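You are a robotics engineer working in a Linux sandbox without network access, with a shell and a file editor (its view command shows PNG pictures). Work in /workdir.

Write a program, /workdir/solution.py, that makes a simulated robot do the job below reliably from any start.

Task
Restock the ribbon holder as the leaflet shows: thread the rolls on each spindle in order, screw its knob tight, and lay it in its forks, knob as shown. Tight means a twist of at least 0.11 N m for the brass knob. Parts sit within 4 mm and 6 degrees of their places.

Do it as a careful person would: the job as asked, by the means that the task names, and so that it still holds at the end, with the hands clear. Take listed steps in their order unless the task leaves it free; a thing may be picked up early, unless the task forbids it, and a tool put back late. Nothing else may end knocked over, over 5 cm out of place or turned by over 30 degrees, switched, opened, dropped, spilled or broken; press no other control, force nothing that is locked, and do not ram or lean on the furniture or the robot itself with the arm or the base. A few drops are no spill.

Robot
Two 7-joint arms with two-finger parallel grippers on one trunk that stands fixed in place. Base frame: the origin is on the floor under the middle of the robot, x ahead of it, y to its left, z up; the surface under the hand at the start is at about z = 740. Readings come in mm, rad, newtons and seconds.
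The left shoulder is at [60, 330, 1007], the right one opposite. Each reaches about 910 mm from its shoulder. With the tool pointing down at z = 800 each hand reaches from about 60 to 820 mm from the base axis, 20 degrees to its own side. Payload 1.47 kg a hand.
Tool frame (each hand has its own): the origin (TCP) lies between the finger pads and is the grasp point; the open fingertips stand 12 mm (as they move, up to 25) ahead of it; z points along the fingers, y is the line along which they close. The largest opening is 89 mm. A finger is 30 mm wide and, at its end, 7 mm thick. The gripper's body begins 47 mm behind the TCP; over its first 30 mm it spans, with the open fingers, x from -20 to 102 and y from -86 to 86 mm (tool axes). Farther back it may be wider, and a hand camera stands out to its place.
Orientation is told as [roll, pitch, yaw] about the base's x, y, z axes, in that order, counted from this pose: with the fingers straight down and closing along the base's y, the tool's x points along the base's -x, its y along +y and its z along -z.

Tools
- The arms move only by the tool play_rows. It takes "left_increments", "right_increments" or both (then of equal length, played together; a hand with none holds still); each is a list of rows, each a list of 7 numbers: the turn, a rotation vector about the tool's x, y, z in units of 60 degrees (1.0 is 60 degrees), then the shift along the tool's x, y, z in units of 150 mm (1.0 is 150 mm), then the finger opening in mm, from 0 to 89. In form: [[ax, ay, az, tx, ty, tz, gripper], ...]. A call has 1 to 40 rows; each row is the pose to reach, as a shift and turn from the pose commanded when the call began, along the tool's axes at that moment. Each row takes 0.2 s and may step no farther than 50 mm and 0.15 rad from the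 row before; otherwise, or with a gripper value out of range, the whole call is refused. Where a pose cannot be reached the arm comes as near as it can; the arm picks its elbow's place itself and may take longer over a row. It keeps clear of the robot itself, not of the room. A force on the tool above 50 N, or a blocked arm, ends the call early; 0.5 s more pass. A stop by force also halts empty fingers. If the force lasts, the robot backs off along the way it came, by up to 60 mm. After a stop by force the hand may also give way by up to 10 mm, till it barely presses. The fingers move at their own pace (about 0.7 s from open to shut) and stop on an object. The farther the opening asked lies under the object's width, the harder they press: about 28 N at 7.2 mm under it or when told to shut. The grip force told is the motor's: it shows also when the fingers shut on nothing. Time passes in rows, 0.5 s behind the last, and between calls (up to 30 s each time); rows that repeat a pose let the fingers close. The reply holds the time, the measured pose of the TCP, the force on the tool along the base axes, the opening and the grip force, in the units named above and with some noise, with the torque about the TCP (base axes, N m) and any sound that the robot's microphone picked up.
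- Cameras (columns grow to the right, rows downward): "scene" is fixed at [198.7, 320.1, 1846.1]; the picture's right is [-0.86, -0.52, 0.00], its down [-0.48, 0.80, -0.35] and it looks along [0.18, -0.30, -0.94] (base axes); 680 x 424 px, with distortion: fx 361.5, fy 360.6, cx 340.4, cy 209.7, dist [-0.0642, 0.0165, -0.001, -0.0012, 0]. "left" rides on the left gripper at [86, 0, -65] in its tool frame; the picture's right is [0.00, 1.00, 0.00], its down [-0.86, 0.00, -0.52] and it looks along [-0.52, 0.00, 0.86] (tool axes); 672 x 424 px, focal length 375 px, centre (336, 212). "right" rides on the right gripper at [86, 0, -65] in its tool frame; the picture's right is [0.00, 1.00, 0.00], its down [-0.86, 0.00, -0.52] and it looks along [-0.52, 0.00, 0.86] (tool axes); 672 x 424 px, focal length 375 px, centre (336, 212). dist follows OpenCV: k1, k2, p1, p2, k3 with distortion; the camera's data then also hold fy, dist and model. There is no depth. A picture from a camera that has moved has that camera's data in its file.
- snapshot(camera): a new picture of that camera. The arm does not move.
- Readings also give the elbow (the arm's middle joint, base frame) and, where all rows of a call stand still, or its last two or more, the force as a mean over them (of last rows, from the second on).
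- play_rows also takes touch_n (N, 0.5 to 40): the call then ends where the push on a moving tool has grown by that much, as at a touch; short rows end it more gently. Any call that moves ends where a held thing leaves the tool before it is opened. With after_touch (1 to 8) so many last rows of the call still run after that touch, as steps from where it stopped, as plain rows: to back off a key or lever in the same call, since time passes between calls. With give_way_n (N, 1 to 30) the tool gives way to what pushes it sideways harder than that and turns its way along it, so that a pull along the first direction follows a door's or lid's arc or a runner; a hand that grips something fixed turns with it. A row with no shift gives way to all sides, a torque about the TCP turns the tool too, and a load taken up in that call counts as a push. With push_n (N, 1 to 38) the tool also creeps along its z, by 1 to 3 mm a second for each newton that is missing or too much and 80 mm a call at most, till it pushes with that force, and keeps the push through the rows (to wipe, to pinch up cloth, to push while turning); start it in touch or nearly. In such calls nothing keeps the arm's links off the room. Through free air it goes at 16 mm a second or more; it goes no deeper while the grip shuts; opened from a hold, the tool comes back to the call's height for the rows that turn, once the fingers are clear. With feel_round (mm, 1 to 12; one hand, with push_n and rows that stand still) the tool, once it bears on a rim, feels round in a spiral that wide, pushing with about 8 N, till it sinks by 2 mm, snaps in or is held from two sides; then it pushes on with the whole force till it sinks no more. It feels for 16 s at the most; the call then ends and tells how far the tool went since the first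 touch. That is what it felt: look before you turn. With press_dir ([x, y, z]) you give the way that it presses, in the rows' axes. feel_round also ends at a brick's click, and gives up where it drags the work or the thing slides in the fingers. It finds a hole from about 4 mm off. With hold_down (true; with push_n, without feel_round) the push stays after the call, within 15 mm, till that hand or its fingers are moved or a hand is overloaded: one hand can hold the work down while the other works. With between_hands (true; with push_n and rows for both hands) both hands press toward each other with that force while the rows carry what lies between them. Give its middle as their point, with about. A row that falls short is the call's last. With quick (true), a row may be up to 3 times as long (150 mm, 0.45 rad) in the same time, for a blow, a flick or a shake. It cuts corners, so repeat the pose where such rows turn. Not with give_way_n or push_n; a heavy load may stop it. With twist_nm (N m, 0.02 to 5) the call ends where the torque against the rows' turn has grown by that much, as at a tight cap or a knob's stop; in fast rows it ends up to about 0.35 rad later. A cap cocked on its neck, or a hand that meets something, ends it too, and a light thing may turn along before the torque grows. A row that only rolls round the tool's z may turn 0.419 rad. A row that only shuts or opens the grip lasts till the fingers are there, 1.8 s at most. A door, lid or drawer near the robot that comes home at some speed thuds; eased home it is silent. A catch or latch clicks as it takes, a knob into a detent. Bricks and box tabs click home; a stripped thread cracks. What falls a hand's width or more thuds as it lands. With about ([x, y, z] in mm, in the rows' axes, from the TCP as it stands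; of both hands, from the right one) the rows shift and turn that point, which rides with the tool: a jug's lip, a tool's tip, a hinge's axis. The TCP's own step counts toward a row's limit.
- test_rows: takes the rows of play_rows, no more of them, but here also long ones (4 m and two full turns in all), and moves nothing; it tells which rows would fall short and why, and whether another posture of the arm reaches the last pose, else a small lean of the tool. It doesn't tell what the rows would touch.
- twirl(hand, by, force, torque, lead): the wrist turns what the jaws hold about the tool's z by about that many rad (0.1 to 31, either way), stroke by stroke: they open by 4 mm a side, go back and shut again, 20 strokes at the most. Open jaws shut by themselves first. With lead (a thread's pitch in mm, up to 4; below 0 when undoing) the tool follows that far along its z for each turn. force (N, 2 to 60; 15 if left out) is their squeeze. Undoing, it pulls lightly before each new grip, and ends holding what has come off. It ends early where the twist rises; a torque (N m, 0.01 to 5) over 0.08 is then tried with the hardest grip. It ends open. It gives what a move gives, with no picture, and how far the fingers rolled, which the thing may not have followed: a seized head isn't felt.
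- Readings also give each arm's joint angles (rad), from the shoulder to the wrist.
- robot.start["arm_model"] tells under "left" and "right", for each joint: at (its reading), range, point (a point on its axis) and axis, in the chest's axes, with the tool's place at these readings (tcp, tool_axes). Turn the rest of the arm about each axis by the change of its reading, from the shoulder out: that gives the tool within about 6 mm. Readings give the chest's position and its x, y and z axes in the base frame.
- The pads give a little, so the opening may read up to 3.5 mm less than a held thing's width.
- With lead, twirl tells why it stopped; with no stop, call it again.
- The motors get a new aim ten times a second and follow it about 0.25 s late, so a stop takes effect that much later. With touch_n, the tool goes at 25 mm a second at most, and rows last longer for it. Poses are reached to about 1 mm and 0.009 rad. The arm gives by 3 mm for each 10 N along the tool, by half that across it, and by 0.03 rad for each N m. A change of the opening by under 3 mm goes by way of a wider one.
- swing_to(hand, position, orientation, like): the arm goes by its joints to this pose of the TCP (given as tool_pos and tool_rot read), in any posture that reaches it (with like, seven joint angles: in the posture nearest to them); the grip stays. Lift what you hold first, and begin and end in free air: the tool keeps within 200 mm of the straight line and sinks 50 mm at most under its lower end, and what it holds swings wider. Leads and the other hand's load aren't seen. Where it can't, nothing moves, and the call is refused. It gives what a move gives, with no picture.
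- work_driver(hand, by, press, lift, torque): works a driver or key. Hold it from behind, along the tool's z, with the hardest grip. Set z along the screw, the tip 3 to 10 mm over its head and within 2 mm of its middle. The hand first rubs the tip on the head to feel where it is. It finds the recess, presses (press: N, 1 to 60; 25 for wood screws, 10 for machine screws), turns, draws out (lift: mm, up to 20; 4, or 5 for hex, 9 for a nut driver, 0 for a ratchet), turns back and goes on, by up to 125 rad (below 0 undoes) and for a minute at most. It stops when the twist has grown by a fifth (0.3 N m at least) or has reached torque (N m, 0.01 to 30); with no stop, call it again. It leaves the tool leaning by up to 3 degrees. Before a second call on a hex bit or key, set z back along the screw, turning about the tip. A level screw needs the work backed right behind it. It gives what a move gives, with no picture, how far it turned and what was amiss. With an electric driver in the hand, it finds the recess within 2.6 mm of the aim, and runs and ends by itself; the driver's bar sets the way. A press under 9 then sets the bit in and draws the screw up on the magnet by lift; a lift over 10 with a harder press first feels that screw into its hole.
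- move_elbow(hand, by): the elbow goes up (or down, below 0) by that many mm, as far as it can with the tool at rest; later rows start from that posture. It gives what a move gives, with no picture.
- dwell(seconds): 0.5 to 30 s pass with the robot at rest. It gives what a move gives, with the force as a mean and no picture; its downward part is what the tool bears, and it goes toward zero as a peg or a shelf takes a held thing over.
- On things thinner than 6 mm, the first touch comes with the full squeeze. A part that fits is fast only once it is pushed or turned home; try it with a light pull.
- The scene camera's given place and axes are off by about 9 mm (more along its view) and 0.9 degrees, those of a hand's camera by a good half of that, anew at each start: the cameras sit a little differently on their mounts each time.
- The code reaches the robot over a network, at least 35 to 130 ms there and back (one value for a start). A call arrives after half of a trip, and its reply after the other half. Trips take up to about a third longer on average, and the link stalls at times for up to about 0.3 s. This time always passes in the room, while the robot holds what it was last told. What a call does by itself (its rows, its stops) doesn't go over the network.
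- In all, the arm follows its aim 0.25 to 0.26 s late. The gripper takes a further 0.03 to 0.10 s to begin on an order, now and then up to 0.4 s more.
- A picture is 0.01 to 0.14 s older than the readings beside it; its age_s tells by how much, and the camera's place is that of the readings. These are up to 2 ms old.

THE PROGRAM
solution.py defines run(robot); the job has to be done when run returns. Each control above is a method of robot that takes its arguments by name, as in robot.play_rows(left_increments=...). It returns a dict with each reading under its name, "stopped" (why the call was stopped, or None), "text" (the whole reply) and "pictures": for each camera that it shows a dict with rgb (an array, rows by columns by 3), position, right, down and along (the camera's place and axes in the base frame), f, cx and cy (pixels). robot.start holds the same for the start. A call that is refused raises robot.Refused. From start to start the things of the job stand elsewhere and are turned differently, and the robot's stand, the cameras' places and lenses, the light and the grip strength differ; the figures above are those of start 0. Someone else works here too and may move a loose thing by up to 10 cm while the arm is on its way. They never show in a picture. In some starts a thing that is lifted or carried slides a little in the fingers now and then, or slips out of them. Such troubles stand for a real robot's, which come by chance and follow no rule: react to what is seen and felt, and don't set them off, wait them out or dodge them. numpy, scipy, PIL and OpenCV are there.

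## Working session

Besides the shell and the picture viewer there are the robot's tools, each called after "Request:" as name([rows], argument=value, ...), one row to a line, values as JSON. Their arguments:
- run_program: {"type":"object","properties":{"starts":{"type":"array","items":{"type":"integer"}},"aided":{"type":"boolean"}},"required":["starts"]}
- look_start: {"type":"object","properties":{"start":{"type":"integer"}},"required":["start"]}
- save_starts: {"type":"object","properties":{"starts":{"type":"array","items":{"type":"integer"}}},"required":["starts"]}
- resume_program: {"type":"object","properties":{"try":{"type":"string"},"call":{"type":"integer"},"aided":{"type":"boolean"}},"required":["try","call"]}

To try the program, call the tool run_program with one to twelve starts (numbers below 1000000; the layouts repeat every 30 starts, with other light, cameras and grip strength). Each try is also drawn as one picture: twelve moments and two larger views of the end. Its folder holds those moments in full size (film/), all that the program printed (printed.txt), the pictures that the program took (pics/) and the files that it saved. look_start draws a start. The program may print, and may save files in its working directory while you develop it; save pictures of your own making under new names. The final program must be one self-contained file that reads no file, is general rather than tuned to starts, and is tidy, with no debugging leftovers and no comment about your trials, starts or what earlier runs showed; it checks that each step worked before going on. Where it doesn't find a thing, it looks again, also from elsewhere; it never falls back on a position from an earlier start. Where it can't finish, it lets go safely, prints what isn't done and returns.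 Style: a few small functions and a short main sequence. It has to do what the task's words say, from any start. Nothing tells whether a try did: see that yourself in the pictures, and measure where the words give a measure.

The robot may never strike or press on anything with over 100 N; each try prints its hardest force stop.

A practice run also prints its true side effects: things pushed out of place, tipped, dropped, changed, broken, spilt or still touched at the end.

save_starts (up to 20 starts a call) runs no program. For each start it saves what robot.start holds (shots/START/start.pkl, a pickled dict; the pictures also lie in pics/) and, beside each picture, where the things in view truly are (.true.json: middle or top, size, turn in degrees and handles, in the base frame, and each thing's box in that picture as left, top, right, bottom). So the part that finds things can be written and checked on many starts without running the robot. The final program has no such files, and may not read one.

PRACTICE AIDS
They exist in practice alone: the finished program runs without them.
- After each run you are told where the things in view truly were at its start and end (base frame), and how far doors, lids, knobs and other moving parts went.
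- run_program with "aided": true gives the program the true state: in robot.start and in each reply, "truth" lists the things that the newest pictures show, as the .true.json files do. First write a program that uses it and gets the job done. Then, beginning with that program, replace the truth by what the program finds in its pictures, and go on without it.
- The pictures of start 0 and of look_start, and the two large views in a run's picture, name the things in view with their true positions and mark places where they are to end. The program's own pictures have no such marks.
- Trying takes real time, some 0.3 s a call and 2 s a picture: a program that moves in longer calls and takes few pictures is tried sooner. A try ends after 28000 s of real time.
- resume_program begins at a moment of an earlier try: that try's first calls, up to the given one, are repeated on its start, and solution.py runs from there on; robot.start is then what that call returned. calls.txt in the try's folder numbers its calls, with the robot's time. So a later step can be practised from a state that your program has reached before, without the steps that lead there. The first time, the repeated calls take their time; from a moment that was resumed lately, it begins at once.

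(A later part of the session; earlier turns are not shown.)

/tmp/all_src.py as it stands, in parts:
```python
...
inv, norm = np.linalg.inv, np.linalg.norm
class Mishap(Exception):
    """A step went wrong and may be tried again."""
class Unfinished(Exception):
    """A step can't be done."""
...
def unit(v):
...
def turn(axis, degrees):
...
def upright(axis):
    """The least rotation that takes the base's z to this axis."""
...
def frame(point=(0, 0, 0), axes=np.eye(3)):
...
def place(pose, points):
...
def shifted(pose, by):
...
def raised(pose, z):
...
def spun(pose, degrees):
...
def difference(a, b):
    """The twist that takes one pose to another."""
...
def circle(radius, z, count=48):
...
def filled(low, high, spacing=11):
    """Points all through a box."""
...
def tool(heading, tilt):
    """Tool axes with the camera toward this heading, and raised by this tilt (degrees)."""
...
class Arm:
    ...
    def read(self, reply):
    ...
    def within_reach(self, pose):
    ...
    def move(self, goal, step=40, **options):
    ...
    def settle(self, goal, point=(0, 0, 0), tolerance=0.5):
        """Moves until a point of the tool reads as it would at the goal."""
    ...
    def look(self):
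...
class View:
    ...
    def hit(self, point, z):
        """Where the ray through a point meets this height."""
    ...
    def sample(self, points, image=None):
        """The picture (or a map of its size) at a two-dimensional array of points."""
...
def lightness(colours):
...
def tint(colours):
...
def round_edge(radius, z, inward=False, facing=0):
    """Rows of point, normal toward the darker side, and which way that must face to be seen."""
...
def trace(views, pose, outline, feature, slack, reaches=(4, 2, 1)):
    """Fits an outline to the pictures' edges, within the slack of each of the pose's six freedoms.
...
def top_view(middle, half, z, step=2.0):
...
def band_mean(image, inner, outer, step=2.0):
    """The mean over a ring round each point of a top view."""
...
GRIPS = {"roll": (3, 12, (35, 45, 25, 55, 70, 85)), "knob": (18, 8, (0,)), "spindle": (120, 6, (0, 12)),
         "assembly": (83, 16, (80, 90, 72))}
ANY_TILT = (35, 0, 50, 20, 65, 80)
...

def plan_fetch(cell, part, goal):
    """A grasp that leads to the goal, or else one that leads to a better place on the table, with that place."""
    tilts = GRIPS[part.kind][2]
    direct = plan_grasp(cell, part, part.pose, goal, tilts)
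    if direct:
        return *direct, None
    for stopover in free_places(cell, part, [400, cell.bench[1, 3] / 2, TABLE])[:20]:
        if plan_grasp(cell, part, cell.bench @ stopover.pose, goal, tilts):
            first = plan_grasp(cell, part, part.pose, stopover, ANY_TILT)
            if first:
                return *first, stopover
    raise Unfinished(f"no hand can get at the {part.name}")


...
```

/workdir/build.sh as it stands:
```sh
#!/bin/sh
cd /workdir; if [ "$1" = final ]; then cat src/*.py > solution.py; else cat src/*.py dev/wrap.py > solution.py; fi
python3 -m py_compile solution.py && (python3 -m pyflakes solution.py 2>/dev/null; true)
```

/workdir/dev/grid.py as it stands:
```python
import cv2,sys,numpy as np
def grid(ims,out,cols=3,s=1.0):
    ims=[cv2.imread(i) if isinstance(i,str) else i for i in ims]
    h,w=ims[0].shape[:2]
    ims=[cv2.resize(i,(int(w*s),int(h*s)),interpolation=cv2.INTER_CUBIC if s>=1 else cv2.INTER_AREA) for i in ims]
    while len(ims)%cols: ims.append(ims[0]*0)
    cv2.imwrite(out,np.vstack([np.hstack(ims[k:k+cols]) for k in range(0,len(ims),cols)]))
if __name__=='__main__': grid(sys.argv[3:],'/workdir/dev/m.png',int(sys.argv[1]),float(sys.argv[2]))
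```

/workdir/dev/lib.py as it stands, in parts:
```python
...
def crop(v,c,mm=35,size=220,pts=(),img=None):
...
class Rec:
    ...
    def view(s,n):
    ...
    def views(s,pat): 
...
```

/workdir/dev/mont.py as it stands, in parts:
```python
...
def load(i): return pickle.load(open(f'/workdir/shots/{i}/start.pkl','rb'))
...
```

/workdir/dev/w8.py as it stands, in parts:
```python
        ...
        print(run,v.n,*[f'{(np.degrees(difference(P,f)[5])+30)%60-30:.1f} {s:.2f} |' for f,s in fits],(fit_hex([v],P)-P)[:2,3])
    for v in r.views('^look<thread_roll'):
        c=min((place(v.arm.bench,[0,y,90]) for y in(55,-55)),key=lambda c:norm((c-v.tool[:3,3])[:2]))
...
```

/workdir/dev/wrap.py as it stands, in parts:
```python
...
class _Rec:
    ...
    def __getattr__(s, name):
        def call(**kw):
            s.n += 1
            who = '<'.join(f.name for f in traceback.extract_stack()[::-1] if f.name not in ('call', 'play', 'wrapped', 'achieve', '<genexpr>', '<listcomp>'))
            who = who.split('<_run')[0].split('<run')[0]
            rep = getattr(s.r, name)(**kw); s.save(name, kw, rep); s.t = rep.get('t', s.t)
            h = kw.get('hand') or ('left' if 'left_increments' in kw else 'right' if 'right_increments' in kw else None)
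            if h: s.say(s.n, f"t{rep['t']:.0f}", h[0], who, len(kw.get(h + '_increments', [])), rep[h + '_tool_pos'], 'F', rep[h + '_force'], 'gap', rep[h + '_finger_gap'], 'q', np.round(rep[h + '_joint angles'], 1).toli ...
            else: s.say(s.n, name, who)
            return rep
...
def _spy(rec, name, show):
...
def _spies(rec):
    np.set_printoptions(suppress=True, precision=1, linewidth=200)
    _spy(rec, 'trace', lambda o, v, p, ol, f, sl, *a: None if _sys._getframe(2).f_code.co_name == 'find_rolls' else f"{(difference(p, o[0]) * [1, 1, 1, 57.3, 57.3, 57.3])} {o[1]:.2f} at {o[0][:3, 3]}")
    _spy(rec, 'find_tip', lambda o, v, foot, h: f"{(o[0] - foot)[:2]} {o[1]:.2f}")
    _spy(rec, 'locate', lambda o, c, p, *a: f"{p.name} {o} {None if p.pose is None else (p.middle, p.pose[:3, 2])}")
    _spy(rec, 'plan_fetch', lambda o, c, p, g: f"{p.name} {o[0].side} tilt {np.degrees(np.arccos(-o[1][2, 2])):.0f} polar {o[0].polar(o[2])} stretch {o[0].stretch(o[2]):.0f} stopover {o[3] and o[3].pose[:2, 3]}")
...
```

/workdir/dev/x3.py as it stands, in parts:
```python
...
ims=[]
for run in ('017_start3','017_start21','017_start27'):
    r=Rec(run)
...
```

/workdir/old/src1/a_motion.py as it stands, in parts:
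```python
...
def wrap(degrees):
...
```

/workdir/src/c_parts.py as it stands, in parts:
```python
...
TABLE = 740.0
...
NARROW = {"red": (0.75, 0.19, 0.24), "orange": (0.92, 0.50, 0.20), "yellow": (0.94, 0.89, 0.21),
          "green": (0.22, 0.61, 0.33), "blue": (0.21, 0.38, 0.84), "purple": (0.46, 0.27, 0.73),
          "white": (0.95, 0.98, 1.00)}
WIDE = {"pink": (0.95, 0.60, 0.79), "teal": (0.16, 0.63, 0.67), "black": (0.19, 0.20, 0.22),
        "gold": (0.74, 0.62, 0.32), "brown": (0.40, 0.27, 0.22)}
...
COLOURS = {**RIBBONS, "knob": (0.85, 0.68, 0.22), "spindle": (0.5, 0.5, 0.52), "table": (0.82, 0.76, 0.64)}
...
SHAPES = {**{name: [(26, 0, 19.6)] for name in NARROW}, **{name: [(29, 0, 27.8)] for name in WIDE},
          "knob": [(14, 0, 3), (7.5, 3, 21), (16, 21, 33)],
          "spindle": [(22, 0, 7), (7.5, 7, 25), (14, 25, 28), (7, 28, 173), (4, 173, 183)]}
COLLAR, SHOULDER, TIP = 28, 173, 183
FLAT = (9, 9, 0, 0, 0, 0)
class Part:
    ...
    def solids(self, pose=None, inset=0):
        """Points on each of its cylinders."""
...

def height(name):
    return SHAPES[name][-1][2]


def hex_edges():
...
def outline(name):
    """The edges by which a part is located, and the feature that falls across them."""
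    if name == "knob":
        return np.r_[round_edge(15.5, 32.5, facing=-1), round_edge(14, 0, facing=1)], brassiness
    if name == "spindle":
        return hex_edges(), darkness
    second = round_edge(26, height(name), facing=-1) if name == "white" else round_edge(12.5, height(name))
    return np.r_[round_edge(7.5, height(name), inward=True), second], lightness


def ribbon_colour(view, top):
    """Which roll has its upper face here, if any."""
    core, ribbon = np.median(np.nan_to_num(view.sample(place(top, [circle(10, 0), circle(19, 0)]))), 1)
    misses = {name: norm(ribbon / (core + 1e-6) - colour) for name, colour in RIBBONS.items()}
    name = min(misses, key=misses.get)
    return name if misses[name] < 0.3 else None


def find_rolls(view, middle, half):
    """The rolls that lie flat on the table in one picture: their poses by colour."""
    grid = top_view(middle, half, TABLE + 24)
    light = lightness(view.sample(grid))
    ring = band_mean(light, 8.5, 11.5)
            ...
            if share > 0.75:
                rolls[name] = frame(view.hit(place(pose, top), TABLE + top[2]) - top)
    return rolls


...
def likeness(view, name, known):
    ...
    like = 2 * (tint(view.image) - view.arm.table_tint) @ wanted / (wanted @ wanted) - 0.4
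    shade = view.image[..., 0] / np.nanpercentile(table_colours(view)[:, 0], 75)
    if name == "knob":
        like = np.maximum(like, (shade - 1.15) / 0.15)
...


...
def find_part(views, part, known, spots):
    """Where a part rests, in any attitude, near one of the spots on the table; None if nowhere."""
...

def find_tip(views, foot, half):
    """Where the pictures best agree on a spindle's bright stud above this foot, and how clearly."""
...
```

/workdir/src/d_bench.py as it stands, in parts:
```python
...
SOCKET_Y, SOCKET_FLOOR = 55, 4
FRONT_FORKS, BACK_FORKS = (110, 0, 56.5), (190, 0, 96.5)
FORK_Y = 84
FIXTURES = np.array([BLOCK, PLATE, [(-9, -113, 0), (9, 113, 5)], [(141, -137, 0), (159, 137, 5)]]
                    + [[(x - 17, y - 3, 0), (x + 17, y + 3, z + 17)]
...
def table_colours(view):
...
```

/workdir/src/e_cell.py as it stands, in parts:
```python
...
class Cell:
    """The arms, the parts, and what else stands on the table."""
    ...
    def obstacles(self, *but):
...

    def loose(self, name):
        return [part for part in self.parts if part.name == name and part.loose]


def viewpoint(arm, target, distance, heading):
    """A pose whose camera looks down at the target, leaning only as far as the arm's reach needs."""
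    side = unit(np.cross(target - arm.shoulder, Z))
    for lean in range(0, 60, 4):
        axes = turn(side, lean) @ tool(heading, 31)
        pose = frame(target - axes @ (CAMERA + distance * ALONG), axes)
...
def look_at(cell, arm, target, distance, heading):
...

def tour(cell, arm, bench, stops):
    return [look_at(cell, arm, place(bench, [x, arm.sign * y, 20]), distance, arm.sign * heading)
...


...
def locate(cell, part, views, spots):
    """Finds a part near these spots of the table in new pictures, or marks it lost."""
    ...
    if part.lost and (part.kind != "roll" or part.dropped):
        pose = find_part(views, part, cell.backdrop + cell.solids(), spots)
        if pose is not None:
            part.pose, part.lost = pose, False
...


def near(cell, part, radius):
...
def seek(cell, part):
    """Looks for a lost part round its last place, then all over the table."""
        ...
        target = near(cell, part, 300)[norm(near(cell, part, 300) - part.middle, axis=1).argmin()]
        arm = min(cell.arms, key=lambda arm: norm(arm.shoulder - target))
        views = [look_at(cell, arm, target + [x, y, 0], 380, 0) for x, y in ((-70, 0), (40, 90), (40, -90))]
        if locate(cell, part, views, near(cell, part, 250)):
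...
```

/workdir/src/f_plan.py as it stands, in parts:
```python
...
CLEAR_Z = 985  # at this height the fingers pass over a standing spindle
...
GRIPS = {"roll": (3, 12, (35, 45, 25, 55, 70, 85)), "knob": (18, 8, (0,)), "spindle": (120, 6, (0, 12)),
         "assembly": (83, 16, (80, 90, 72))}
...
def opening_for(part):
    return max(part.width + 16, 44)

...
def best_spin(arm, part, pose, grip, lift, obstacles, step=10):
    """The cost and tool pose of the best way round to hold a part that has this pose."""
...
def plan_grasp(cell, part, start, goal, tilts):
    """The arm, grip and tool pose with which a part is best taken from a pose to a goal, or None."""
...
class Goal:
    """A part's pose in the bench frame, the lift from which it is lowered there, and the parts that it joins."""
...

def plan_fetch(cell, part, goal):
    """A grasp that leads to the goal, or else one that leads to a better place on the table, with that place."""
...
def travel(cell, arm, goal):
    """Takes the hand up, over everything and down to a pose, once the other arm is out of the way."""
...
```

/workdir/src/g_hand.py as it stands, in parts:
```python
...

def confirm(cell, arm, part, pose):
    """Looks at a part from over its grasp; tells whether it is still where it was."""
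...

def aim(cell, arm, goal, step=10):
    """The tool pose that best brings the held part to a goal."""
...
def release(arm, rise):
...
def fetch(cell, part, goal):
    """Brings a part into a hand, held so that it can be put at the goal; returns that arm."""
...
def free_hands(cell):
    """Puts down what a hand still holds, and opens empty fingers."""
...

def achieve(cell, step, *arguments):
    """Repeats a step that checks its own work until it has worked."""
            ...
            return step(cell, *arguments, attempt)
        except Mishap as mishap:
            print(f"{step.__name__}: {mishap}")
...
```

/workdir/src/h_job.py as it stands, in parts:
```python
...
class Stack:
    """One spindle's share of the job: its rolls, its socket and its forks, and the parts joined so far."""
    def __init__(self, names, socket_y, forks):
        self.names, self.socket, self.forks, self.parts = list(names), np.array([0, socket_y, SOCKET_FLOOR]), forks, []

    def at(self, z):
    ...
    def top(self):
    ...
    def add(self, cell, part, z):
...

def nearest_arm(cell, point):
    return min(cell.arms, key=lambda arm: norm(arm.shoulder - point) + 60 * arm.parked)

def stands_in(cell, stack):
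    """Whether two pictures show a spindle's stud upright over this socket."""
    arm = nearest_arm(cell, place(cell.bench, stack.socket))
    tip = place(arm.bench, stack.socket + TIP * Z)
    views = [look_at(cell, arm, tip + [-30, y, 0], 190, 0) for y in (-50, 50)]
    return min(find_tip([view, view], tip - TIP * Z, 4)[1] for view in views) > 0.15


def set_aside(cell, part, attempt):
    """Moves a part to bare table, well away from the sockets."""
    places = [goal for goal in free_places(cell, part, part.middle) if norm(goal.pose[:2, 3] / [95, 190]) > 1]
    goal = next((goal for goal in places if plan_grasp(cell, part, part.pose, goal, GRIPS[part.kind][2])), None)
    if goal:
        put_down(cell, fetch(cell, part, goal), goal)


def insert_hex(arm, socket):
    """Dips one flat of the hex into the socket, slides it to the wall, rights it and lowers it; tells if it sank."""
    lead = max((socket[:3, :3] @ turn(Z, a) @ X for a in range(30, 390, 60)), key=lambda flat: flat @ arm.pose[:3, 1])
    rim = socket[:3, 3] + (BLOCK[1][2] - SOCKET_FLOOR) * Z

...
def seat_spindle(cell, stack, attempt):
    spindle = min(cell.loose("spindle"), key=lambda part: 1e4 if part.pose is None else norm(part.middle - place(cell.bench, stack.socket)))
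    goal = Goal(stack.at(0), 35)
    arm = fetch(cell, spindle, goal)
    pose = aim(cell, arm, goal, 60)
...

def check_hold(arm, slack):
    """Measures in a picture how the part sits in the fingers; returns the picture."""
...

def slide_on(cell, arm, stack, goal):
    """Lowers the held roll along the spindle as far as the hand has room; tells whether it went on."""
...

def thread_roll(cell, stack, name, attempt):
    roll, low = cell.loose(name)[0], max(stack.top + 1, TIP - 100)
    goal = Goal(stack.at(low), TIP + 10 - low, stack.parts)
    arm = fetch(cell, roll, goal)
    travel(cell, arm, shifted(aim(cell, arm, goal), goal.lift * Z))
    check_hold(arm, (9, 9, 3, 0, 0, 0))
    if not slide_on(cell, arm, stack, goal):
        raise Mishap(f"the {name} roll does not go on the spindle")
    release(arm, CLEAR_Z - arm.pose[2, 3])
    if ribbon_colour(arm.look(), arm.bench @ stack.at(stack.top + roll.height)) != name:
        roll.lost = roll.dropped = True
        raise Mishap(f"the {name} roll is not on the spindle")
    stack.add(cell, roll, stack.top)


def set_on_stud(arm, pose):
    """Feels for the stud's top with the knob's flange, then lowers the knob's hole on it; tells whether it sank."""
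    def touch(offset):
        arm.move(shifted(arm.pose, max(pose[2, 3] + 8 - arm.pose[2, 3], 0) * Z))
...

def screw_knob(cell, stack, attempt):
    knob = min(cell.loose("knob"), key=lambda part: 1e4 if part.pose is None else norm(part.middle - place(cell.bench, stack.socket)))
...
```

View /workdir/dev/m.png

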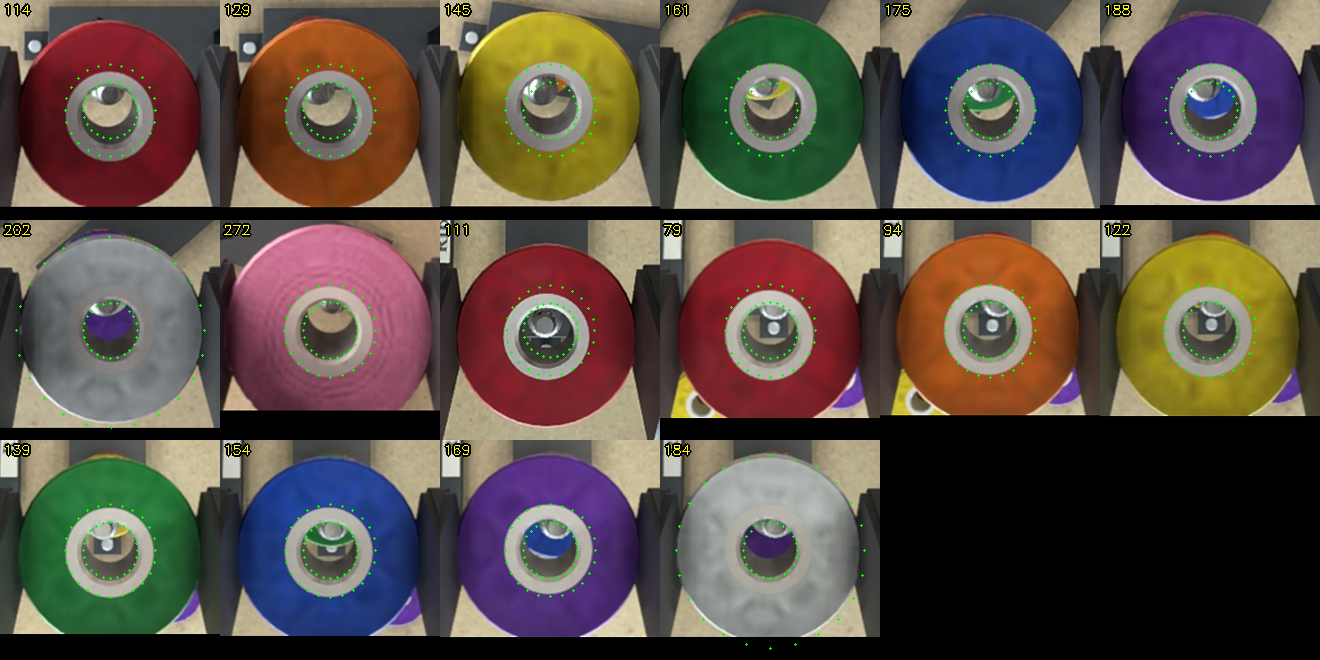

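```bash
cd /workdir && python3 - <<'E'
import re
def sub(f,a,b):
    s=open(f).read(); assert a in s,(f,a); open(f,'w').write(s.replace(a,b))
c='src/c_parts.py'
sub(c,"round_edge(12.5, height(name))","round_edge(12.25, height(name))")
sub(c,"round_edge(7.5, height(name), inward=True)","round_edge(7.8, height(name), inward=True)")
sub(c,'''    if name == "spindle":
        return hex_edges(), darkness
''','''    if name == "assembly":
        return np.r_[round_edge(14, SHOULDER + 3, facing=-1), round_edge(14, SHOULDER, facing=1)], brassiness
    if name == "spindle":
        return hex_edges(), darkness
''')
sub(c,'''def ribbon_colour(''','''def best_trace(views, name, guesses, slack):
    """The best fit of a part's outline from several first guesses, with the share of it that lies on an edge."""
    return max((trace(views, guess, *outline(name), slack, (4, 3, 2, 1.5, 1)) for guess in guesses),
               key=lambda fit: fit[1])


def shade_of(view, name):
    """The tint that a colour has in this camera."""
    return view.arm.table_tint + tint(200 * np.array(COLOURS[name])) - tint(200 * np.array(COLOURS["table"]))


def shows(view, points, name, rather_than):
    """Whether most of these points look more like one colour than like another."""
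    tints = tint(view.sample(points[None])[0])
    lead = norm(tints - shade_of(view, rather_than), axis=1) - norm(tints - shade_of(view, name), axis=1)
    return np.sum(lead > 0) > max(np.sum(lead < 0), len(points) / 5)


def ribbon_colour(''')
E
cat > dev/x4.py <<'E'
from lib import *
for run in ('017_start3','017_start21','017_start27'):
    r=Rec(run)
    for v in r.views('^look<thread_roll'):
        k=[i for i,l in enumerate(r.log) if l.startswith(f'{v.n} ')][0]
        name=[l.split()[1] for l in r.log[:k] if 'plan_fetch' in l][-1]
        L=list(NARROW) if name in NARROW else list(WIDE); i=L.index(name); y=55 if name in NARROW else -55
        out=[]
        for j in (i,i+1):
            if j<len(L):
                P=place(v.arm.bench,circle(19,4+28+(j+1)*height(name))+[0,y,0]); t=tint(v.sample(P[None])[0])
                prev=(['spindle']+L)[j]
                out+=[L[j],shows(v,P,L[j],prev),np.round([np.nanmedian(norm(t-shade_of(v,n),axis=1)) for n in (L[j],prev)],2).tolist()]
        print(run,v.n,*out)
r=Rec('017_start3'); ims=[]
for n in (244,246,249):
    v=r.view(n); a=v.arm; a.read(r.R[242][2]); P=v.tool@inv(a.pose)@shifted(a.bench@frame([0,55,4]),-7.3*Z)
    for d in (-9,-4,0,4,9):
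        F,s=best_trace([v],'assembly',[P@frame((d+z)*Z) for z in range(-12,13,3)],(9,9,9,0,0,0)); print(n,d,difference(P,F)[:3],s)
    ims.append(crop(v,place(F,175*Z),25,400,[(place(F,outline('assembly')[0][:,:3]),(0,255,0))],img=v.raw[:,:,::-1]))
montage(ims,'m.png',3)
E
cd dev; python3 x4.py
```

```text
017_start3 121 red True [0.07, 0.92] orange False [0.71, 0.06]
017_start3 136 orange True [0.11, 0.69] yellow False [0.45, 0.09]
017_start3 153 yellow True [0.1, 0.41] green False [1.2, 0.08]
017_start3 166 green True [0.04, 1.15] blue False [0.92, 0.03]
017_start3 180 blue True [0.04, 0.93] purple False [0.72, 0.04]
017_start3 194 purple True [0.02, 0.72] white False [0.62, 0.02]
017_start3 207 white True [0.01, 0.61]
017_start3 281 pink True [0.03, 0.32] teal False [1.23, 0.03]
017_start21 116 red True [0.04, 0.91] orange False [0.71, 0.05]
017_start27 85 red True [0.07, 0.95] orange False [0.72, 0.07]
017_start27 100 orange True [0.1, 0.7] yellow False [0.46, 0.09]
017_start27 131 yellow True [0.11, 0.44] green False [1.23, 0.1]
017_start27 145 green True [0.05, 1.13] blue False [0.93, 0.04]
017_start27 160 blue True [0.04, 0.92] purple False [0.69, 0.05]
017_start27 175 purple True [0.04, 0.74] white False [0.62, 0.04]
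017_start27 189 white True [0.02, 0.61]
244 -9 [ 0.2  0.1 -0.8] 0.8125
244 -4 [ 0.2  0.1 -0.8] 0.8125
244 0 [ 0.2  0.1 -0.8] 0.8125
244 4 [ 0.2  0.1 -0.8] 0.8125
244 9 [ 0.2  0.1 -0.8] 0.8125
246 -9 [-0.4 -2.2 -0.9] 0.7916666666666666
246 -4 [-0.4 -2.2 -0.9] 0.7916666666666666
246 0 [-0.4 -2.2 -0.9] 0.7916666666666666
246 4 [-0.4 -2.2 -0.9] 0.7916666666666666
246 9 [-0.4 -2.2 -0.9] 0.7916666666666666
249 -9 [-0.4 -0.1 -0.1] 0.6458333333333334
249 -4 [-0.4 -0.1 -0.2] 0.6458333333333334
249 0 [-0.4 -0.1 -0.1] 0.6458333333333334
249 4 [-0.4 -0.1 -0.1] 0.625
249 9 [-2.   4.9 21. ] 0.7916666666666666Traceback (most recent call last):
  File "/workdir/dev/x4.py", line 21, in <module>
    montage(ims,'m.png',3)
    ~~~~~~~^^^^^^^^^^^^^^^
  File "/workdir/dev/grid.py", line 5, in grid
    ims=[cv2.resize(i,(int(w*s),int(h*s)),interpolation=cv2.INTER_CUBIC if s>=1 else cv2.INTER_AREA) for i in ims]
         ~~~~~~~~~~^^^^^^^^^^^^^^^^^^^^^^^^^^^^^^^^^^^^^^^^^^^^^^^^^^^^^^^^^^^^^^^^^^^^^^^^^^^^^^^^^
cv2.error: OpenCV(4.12.0) /io/opencv/modules/imgproc/src/resize.cpp:4208: error: (-215:Assertion failed) !ssize.empty() in function 'resize'
```

View /workdir/dev/m.png

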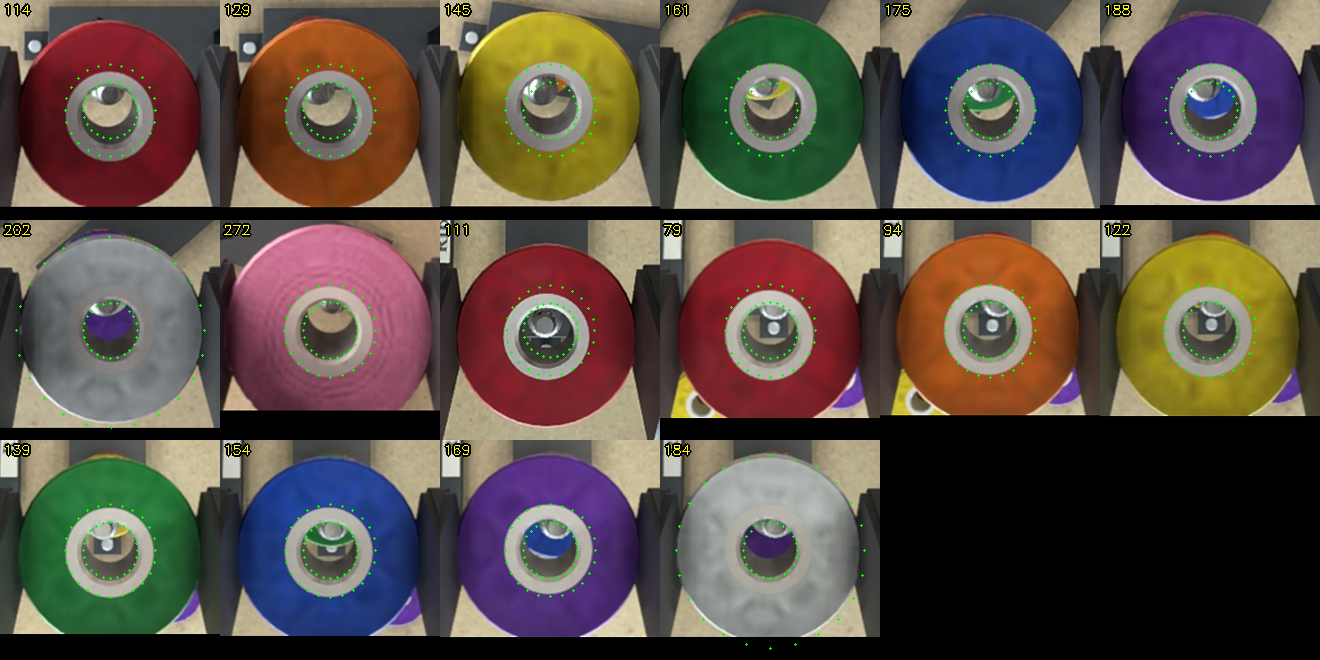

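```bash
cd /workdir && cp -r src old/src_017 && python3 - <<'E'
def sub(f,a,b):
    s=open(f).read(); assert a in s,(f,a); open(f,'w').write(s.replace(a,b))
def cut(f,a,b,new):
    s=open(f).read(); i=s.index(a); j=s.index(b,i) if b else len(s); open(f,'w').write(s[:i]+new+s[j:])
c='src/c_parts.py'
sub(c,'''                rolls[name] = frame(view.hit(place(pose, top), TABLE + top[2]) - top)
''','''                perched = pose[2, 3] > TABLE + 5 and norm(view.pose[:3, 3] - point) < 220
                rolls[name] = pose if perched else frame(view.hit(place(pose, top), TABLE + top[2]) - top)
''')
sub(c,'''    shade = view.image[..., 0] / np.nanpercentile(table_colours(view)[:, 0], 75)
''','''    table = table_colours(view)[:, 0]
    shade = view.image[..., 0] / np.nanpercentile(table if np.isfinite(table).any() else view.image[..., 0], 75)
''')
cut(c,'def find_tip(',None,'''def assembly_support(maps, whole, guesses):
    """For each guess (middle, then axis), how well the colours on the side that faces each camera agree."""
    middles, axes, scores = guesses[:, :3], guesses[:, 3:], []
    for view, images in maps:
        side = np.cross(axes, view.pose[:3, 3] - middles)
        side /= norm(side, axis=1, keepdims=True)
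        ring = np.stack([np.sin(a) * side + np.cos(a) * np.cross(side, axes) for a in np.linspace(-1.3, 1.3, 5)], 1)
        for (_, radius, z), image in zip(whole.bands, images):
            centres = middles + (z - whole.height / 2) * axes
            scores.append(np.nan_to_num(view.sample(centres[:, None] + radius * ring, image), nan=0.2).mean(1))
    return np.mean(scores, 0)


def find_assembly(views, whole, spots):
    """Where a full spindle lies or leans near these spots, by its sequence of colours; None if nowhere."""
    maps = [(view, [np.clip(1.5 - norm(tint(view.image) - shade_of(view, name), axis=-1) / 0.25, 0, 1)
                    .astype(np.float32) for name, _, _ in whole.bands]) for view in views]
    random = np.random.default_rng(0)
    guesses = np.c_[random.choice(spots, 30000) + random.uniform(25, 100, (30000, 1)) * Z,
                    random.normal(size=(30000, 3)) * [1, 1, 0.15]]
    for spread in np.geomspace(14, 0.5, 16):
        guesses[:, 3:] /= norm(guesses[:, 3:], axis=1, keepdims=True)
        scores = assembly_support(maps, whole, guesses)
        best = guesses[np.argsort(-scores)[:60]]
        guesses = np.repeat(best, 40, 0) + spread * random.normal(size=(2400, 6)) * np.repeat([1, 0.015], 3)
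    middle, axis = np.split(best.mean(0), 2)
    return frame(middle - whole.height / 2 * axis, upright(unit(axis))) if scores.max() > 0.45 else None


def stud_contrast(view, tip):
    """How much a spindle's bright stud stands out from what is round it, within 4 mm of this place."""
    light = lightness(view.sample(top_view(tip[:2], (20, 20), tip[2] - 8, 1.0)))
    contrast = band_mean(light, 0, 4, 1.0) - band_mean(light, 10, 15, 1.0)
    return np.nan_to_num(contrast[17:24, 17:24]).max()
''')
sub(c,'''def height(name):''','''class Assembly(Part):
    """A spindle with its rolls and its knob on; its bands are their colours, radii and places along it."""

    def __init__(self, rolls, pose):
        radius, pitch = rolls[0].width / 2, rolls[0].height
        knob = [(r, low + SHOULDER, high + SHOULDER) for r, low, high in SHAPES["knob"]]
        super().__init__("assembly", pose, SHAPES["spindle"][:3] + [(radius, COLLAR, SHOULDER)] + knob)
        self.play = SHOULDER - COLLAR - pitch * len(rolls)
        self.bands = [(roll.name, radius, COLLAR + self.play / 2 + (k + 0.5) * pitch) for k, roll in enumerate(rolls)]
        self.bands.append(("knob", 16, SHOULDER + 27))


def height(name):''')
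e='src/e_cell.py'
sub(e,'''        pose = find_part(views, part, cell.backdrop + cell.solids(), spots)
''','''        pose = (find_assembly(views, part, spots) if part.kind == "assembly"
                else find_part(views, part, cell.backdrop + cell.solids(), spots))
''')
sub(e,'''    def loose(self, name):
        return [part for part in self.parts if part.name == name and part.loose]
''','''    def loose(self, name):
        return [part for part in self.parts if part.name == name and part.loose]

    def nearest(self, name, point):
        return min(self.loose(name), key=lambda part: np.inf if part.pose is None else norm(part.middle - point))

    def arm_for(self, point):
        return min(self.arms, key=lambda arm: norm(arm.shoulder - point) + 60 * arm.parked)
''')
sub(e,'''        arm = min(cell.arms, key=lambda arm: norm(arm.shoulder - target))
''','''        arm = cell.arm_for(target)
''')
sub(e,'''def tour(''','''def look_round(cell, point, distance):
    """Two pictures of a point of the bench, from either side of it."""
    arm = cell.arm_for(place(cell.bench, point))
    return [look_at(cell, arm, place(arm.bench, point) + [-30, y, 0], distance, 0) for y in (-50, 50)]


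def tour(''')
f='src/f_plan.py'
sub(f,'''    return max(part.width + 16, 44)''','''    return 56 if part.name == "spindle" else part.width + 16''')
g='src/g_hand.py'
cut(g,'def confirm(','def aim(','''def approach(arm, part, pose):
    """The pose from which the hand closes in on a grasp."""
    if part.kind == "assembly":
        return pose @ frame(-55 * Z)
    return arm.within_reach(shifted(pose, (85 if part.kind == "spindle" else 55) * Z))


def confirm(cell, arm, part, pose):
    """Looks at a part from over its grasp; tells whether it is still where it was."""
    before, arm.opening, views = part.middle, opening_for(part), []
    stops = [shifted(raised(pose, CLEAR_Z), aside * pose[:3, 1] * [1, 1, 0]) for aside in (-45, 45)]
    for stop in [approach(arm, part, pose)] if part.kind == "roll" and part.standing else stops:
        travel(cell, arm, arm.within_reach(stop))
        views.append(arm.look())
    if not locate(cell, part, views, near(cell, part, 130)):
        return False
    if part.kind == "spindle" and part.standing:
        part.pose = fit_hex(views, part.pose)
    return norm(part.middle - before) < 15


def fit_hex(views, pose):
    return best_trace(views, "spindle", [spun(pose, yaw) for yaw in range(0, 60, 10)], (9, 9, 0, 0, 0, 0.3))[0]


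def take(cell, arm, part, grip):
    """Grasps a part, feeling its way in, and lifts it a little."""
    price, pose = best_spin(arm, part, part.pose, grip, 25, cell.obstacles(part))
    if price == np.inf:
        raise Mishap(f"there is no room round the {part.name}")
    arm.opening, start = opening_for(part), approach(arm, part, pose)
    travel(cell, arm, start)
    part.lost = True
    if not arm.move(pose, 10, touch_n=5):
        arm.move(start, 15)
        raise Mishap(f"the fingers met something over the {part.name}")
    if part.kind == "knob" and part.standing:
        centre, share = trace([arm.look()], pose @ inv(grip), *outline("knob"), FLAT)
        pose = centre @ grip if share > 0.4 else pose
    arm.settle(pose, tolerance=0.6 if part.kind == "knob" else 1.5)
    arm.grip(0)
    if not -5 < arm.gap - part.width < 2:
        arm.grip(opening_for(part))
        arm.move(start, 15)
        raise Mishap(f"the fingers did not close on the {part.name}")
    arm.load, arm.in_hand = part, inv(arm.pose) @ (part.pose if part.kind == "spindle" else pose @ inv(grip))
    arm.move(shifted(arm.pose, 25 * Z), 8)
    if part.kind == "spindle" and part.standing:
        arm.in_hand = inv(arm.pose) @ fit_hex([arm.look()], arm.pose @ arm.in_hand)


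def check_hold(arm, slack):
    """Measures in a picture how the part sits in the fingers; returns the picture."""
    view, held = arm.look(), arm.pose @ arm.in_hand
    guesses = [held @ frame(slide * Z) for slide in ((0, -3, 3, -6, -9, -12) if slack[2] else [0])]
    pose, share = best_trace([view], arm.load.name, guesses, slack)
    if share < 0.35:
        raise Mishap(f"the {arm.load.name} has shifted in the fingers")
    arm.in_hand = inv(arm.pose) @ pose
    return view


''')
sub(g,'''        except Mishap as mishap:''','''        except (Mishap, cell.arms[0].robot.Refused) as mishap:''')
h='src/h_job.py'
cut(h,'def nearest_arm(','def set_aside(','''def stands_in(cell, stack):
    """Whether two pictures show a spindle's stud upright over this socket."""
    tip = stack.socket + TIP * Z
    return all(stud_contrast(view, place(view.arm.bench, tip)) > 0.15 for view in look_round(cell, tip, 190))


def has_roll(view, stack, name):
    """Whether a picture from above shows this roll on the parts joined so far."""
    face = place(view.arm.bench @ stack.at(stack.top + height(name)), circle(19, 0))
    return shows(view, face, name, stack.parts[-1].name)


def has_knob(cell, stack):
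    """Whether two pictures show a knob on the stud."""
    head = stack.socket + np.vstack([circle(radius, SHOULDER + 30) for radius in (6, 10, 14)])
    return all(shows(view, place(view.arm.bench, head), "knob", stack.names[-1])
               for view in look_round(cell, head[0], 220))


''')
sub(h,'''    spindle = min(cell.loose("spindle"), key=lambda part: 1e4 if part.pose is None else norm(part.middle - place(cell.bench, stack.socket)))
    goal = Goal(stack.at(0), 35)
''','''    spindle, goal = cell.nearest("spindle", place(cell.bench, stack.socket)), Goal(stack.at(0), 35)
    if spindle.lost and stands_in(cell, stack):
        return stack.add(cell, spindle, 0)
''')
cut(h,'def check_hold(','def slide_on(','')
cut(h,'def thread_roll(','def set_on_stud(','''def thread_roll(cell, stack, name, attempt):
    roll, low = cell.loose(name)[0], max(stack.top + 1, TIP - 100)
    if roll.dropped and any(has_roll(view, stack, name) for view in look_round(cell, stack.socket + TIP * Z, 190)):
        return stack.add(cell, roll, stack.top)
    goal = Goal(stack.at(low), TIP + 10 - low, stack.parts)
    arm = fetch(cell, roll, goal)
    travel(cell, arm, shifted(aim(cell, arm, goal), goal.lift * Z))
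    check_hold(arm, (9, 9, 3, 0, 0, 0))
    if not slide_on(cell, arm, stack, goal):
        raise Mishap(f"the {name} roll does not go on the spindle")
    release(arm, CLEAR_Z - arm.pose[2, 3])
    if not has_roll(arm.look(), stack, name):
        roll.lost = roll.dropped = True
        raise Mishap(f"the {name} roll is not on the spindle")
    stack.add(cell, roll, stack.top)


''')
cut(h,'def screw_knob(',None,'''def put_knob_on(cell, stack, knob):
    """Sets a knob on the stud; returns the arm that holds it there."""
    goal, last = Goal(stack.at(TIP - 3), 12, stack.parts), stack.parts[-1]
    arm = fetch(cell, knob, goal)
    travel(cell, arm, arm.within_reach(shifted(aim(cell, arm, goal), 55 * Z)))
    view = check_hold(arm, FLAT)
    axis = trace([view], arm.bench @ stack.at(stack.top - last.height), *outline(last.name), (2, 2, 0, 0, 0, 0))[0]
    pose = aim(cell, arm, goal)
    pose = shifted(pose, (axis[:3, 3] - place(pose, arm.in_hand[:3, 3])) * [1, 1, 0])
    if not set_on_stud(arm, pose):
        arm.move(shifted(pose, 20 * Z))
        raise Mishap("the knob does not go on the stud")
    arm.load = None
    return arm


def reach_knob(cell, stack, knob):
    """Brings open fingers round a knob that is on the stud already; returns that arm."""
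    goal = Goal(stack.at(SHOULDER + 3), 12, stack.parts)
    arm, grip, _ = plan_fetch(cell, knob, goal, cell.bench @ goal.pose)
    pose = best_spin(arm, knob, arm.bench @ goal.pose, grip, goal.lift, cell.obstacles(*stack.parts))[1]
    arm.opening, arm.in_hand = opening_for(knob), inv(grip)
    travel(cell, arm, approach(arm, knob, pose))
    if not arm.move(pose, 10, touch_n=4):
        raise Mishap("the fingers met something over the knob")
    arm.settle(pose)
    return arm


def screw_knob(cell, stack, attempt):
    knob = cell.nearest("knob", place(cell.bench, stack.socket + TIP * Z))
    arm = (reach_knob if knob.dropped and has_knob(cell, stack) else put_knob_on)(cell, stack, knob)
    for _ in range(4):
        arm.read(arm.robot.twirl(hand=arm.side, by=25, lead=1.25, torque=0.16))
        if arm.stopped:
            break
    knob.pose, knob.dropped = arm.pose @ arm.in_hand, True
    tight = "torque asked for" in str(arm.stopped) and knob.pose[2, 3] < TABLE + SOCKET_FLOOR + SHOULDER + 3.5
    arm.grip(50)
    arm.move(arm.within_reach(shifted(arm.pose, 50 * Z)), 25)
    if not tight:
        raise Mishap("the knob did not come tight")
    stack.add(cell, knob, SHOULDER)
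    stack.whole = Assembly(stack.parts[1:-1], cell.bench @ stack.at(0))
    cell.parts = [part for part in cell.parts if part not in stack.parts] + [stack.whole]


def close_gap(arm, whole):
    """Moves the open hand to the last roll of a spindle in its forks, and slides the rolls toward the hex head."""
    axis = whole.pose[:3, 2]
    pose = shifted(arm.pose, axis * ((place(whole.pose, (SHOULDER - 15) * Z) - arm.pose[:3, 3]) @ axis))
    if arm.move(pose, 10, touch_n=3):
        arm.settle(pose, tolerance=0.8)
        arm.grip(whole.width - 4)
        arm.move(shifted(arm.pose, (3 - whole.play) * axis), 1.5)
        arm.grip(whole.width + 14)


def lies_in_forks(cell, stack, goal):
    """Whether pictures show the full spindle at its place; where they show it elsewhere, that is noted."""
    views = look_round(cell, stack.forks, 300)
    wanted, whole = views[0].arm.bench @ goal.pose, stack.whole
    if locate(cell, whole, views, near(cell, whole, 120)):
        ends = [[0, 0, COLLAR], [0, 0, SHOULDER]]
        return abs(place(whole.pose, ends) - place(wanted, ends)).max() < 7


def lay_spindle(cell, stack, attempt):
    whole, goal = stack.whole, Goal(frame(np.add(stack.forks, FORKS_MIDDLE * Y), turn(X, 90)), 30)
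    if whole.lost and has_knob(cell, stack):
        whole.pose, whole.lost = cell.bench @ stack.at(0), False
    if whole.lost:
        seek(cell, whole)
    arm, grip, _ = plan_fetch(cell, whole, goal, whole.pose)
    whole.pose = arm.bench @ inv(cell.bench) @ whole.pose
    take(cell, arm, whole, grip)
    arm.in_hand = arm.in_hand @ frame(-whole.play * whole.standing * Z)
    travel(cell, arm, shifted(aim(cell, arm, goal, 5), goal.lift * Z))
    check_hold(arm, (9, 9, 9, 0, 0, 0))
    pose = aim(cell, arm, goal, 5)
    arm.settle(shifted(pose, goal.lift * Z), tolerance=0.8)
    arm.move(shifted(pose, -6 * Z), 2, touch_n=6)
    release(arm, 0)
    if abs(arm.pose[2, 3] - pose[2, 3]) < 5:
        close_gap(arm, whole)
    arm.move(shifted(arm.pose, 70 * Z), 25)
    if not lies_in_forks(cell, stack, goal):
        raise Mishap("the spindle does not lie in its forks")
    whole.loose = False


def plan_stacks(cell):
    """The two stacks, each at the socket on the side where its rolls lie."""
    narrow, wide = (np.mean([part.middle[1] for part in cell.parts if part.name in names and not part.lost])
                    for names in (NARROW, WIDE))
    side = SOCKET_Y if narrow > wide else -SOCKET_Y
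    return [Stack(NARROW, side, FRONT_FORKS), Stack(WIDE, -side, BACK_FORKS)]


def restock(cell):
    achieve(cell, survey)
    stacks = plan_stacks(cell)
    for stack in stacks:
        missing = [part for part in cell.loose("spindle") if part.lost]
        if missing and stands_in(cell, stack):
            stack.add(cell, missing[0], 0)
    for knob in cell.loose("knob"):
        if not knob.lost and any(norm(knob.pose[:3, 3] - place(cell.bench, stack.socket)) < 90 for stack in stacks):
            achieve(cell, set_aside, knob)
    for stack in stacks:
        if not stack.parts:
            achieve(cell, seat_spindle, stack)
    for stack in stacks:
        for name in stack.names:
            achieve(cell, thread_roll, stack, name)
        achieve(cell, screw_knob, stack)
        achieve(cell, lay_spindle, stack)


def run(robot):
    cell = Cell(robot)
    try:
        restock(cell)
    except Unfinished as reason:
        print(f"Stopped: {reason}. Not in place:", ", ".join(part.name for part in cell.parts if part.loose))
        let_go(cell)
''')
sub(h,'''        self.names, self.socket, self.forks, self.parts = list(names), np.array([0, socket_y, SOCKET_FLOOR]), forks, []
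''','''        self.names, self.socket, self.forks = list(names), np.array([0, socket_y, SOCKET_FLOOR]), np.array(forks)
        self.parts, self.whole = [], None
''')
s=open(h).read().replace("arm, grip, _ = plan_fetch(cell, knob, goal, cell.bench @ goal.pose)","arm, grip = plan_direct(cell, knob, cell.bench @ goal.pose, goal)").replace("arm, grip, _ = plan_fetch(cell, whole, goal, whole.pose)","arm, grip = plan_direct(cell, whole, whole.pose, goal)")
open(h,'w').write(s)
sub(f,'''def plan_fetch(''','''def plan_direct(cell, part, start, goal):
    """The arm and grip for a part that can't be set down on the way."""
    plan = plan_grasp(cell, part, start, goal, GRIPS[part.kind][2])
    if not plan:
        raise Unfinished(f"no hand can get at the {part.name}")
    return plan[:2]


def plan_fetch(''')
sub(g,'''def achieve(''','''def let_go(cell):
    """Leaves both hands empty and raised, as far as that can be done."""
    try:
        free_hands(cell)
    except Mishap as mishap:
        print("While letting go:", mishap)
    for arm in cell.arms:
        if not arm.load:
            arm.move(arm.within_reach(raised(arm.pose, CLEAR_Z)), 25)


def achieve(''')
sub('src/d_bench.py','FORK_Y = 84\n','FORK_Y, FORKS_MIDDLE = 84, 99.25  # the second is measured along a spindle, from its hex head\n')
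w='dev/wrap.py'
sub(w,"""    _spy(rec, 'find_tip', lambda o, v, foot, h: f"{(o[0] - foot)[:2]} {o[1]:.2f}")
""","""    _spy(rec, 'stud_contrast', lambda o, *a: f"{o:.2f}")
    _spy(rec, 'best_trace', lambda o, v, n, g, sl: f"{n} {(difference(g[0], o[0]) * [1, 1, 1, 57.3, 57.3, 57.3])} {o[1]:.2f} at {o[0][:3, 3]}")
    _spy(rec, 'shows', lambda o, v, p, n, m: f"{n} {m} {o}")
""")
sub(w,"== 'find_rolls'","in ('find_rolls', '<genexpr>')")
sub(w,"""        def call(**kw):
            s.n += 1
""","""        if name == 'Refused': return s.r.Refused
        def call(**kw):
            s.n += 1
            if s.n > 720: raise RuntimeError('dev cap')
""")
sub(w,"who.split('<_run')[0].split('<run')[0]","who.split('<restock')[0].split('<_run')[0].split('<run')[0]")
E
./build.sh; sed -n '/^def release/,/^def put_down/p' src/g_hand.py
cat > dev/x5.py <<'E'
from lib import *
import time
for run in ('017_start3','017_start21','017_start27'):
    r=Rec(run)
    for v in r.views('stands_in'):
        print(run,v.n,[round(float(stud_contrast(v,place(v.arm.bench,[0,y,187]))),2) for y in(55,-55)])
r=Rec('017_start3'); v=r.view(253); W=Assembly([Part(n) for n in NARROW],frame())
t=time.time();P=find_assembly([v],W,place(v.arm.bench,filled((0,-150,0),(250,150,0),5)));print(inv(v.arm.bench)@P,time.time()-t)
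E
cd dev; python3 x5.py
```

```text
def release(arm, rise):
    part, arm.load = arm.load, None
    part.pose, part.lost = arm.pose @ arm.in_hand, False
    arm.grip(opening_for(part) - 2)
    arm.move(arm.within_reach(shifted(arm.pose, rise * Z)), 25)


def put_down(cell, arm, goal):
017_start3 77 [0.44, 0.11]
017_start3 79 [0.67, 0.24]
017_start3 103 [0.23, 0.56]
017_start3 105 [0.4, 0.54]
017_start21 45 [0.34, 0.09]
017_start21 47 [0.6, 0.01]
017_start21 87 [0.02, 0.47]
017_start21 89 [0.23, 0.56]
017_start27 46 [0.45, 0.1]
017_start27 48 [0.64, 0.01]
017_start27 67 [0.2, 0.6]
017_start27 69 [0.47, 0.66]
[[  1.    0.    0.  110.3]
 [  0.    0.1  -1.  100. ]
 [ -0.    1.    0.1  28.9]
 [  0.    0.    0.    1. ]] 0.8622603416442871
```

```bash
cd /workdir && cat > dev/ed.py <<'E'
def sub(f,a,b):
    f='/workdir/'+f; s=open(f).read(); assert a in s,(f,a); open(f,'w').write(s.replace(a,b))
def cut(f,a,b,new):
    f='/workdir/'+f; s=open(f).read(); i=s.index(a); j=s.index(b,i) if b else len(s); open(f,'w').write(s[:i]+new+s[j:])
A,B,C,D,E,F,G,H=['src/'+n+'.py' for n in 'a_motion b_vision c_parts d_bench e_cell f_plan g_hand h_job'.split()]
W='dev/wrap.py'
E
cd dev; python3 - <<'X'
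from ed import *
cut(E,'def look_round(','def tour(','''def look_round(cell, point, distance, offsets=((-30, -50, 0), (-30, 50, 0))):
    """Pictures of a point of the bench from several sides."""
    arm = cell.arm_for(place(cell.bench, point))
    return [look_at(cell, arm, place(arm.bench, point) + offset, distance, 0) for offset in offsets]


''')
sub(H,"look_round(cell, stack.forks, 300)","look_round(cell, stack.forks, 300, (0 * X, -120 * X))")
sub(H,"""        ends = [[0, 0, COLLAR], [0, 0, SHOULDER]]
        return abs(place(whole.pose, ends) - place(wanted, ends)).max() < 7
""","""        ends = np.outer([COLLAR, SHOULDER], Z)
        return np.all(abs(place(whole.pose, ends) - place(wanted, ends)) < [7, 8, 11])
    return False
""")
sub(H,"tip)) > 0.15 for","tip)) > 0.2 for")
X
cd ..; ./build.sh
```

```text
(no output)
```

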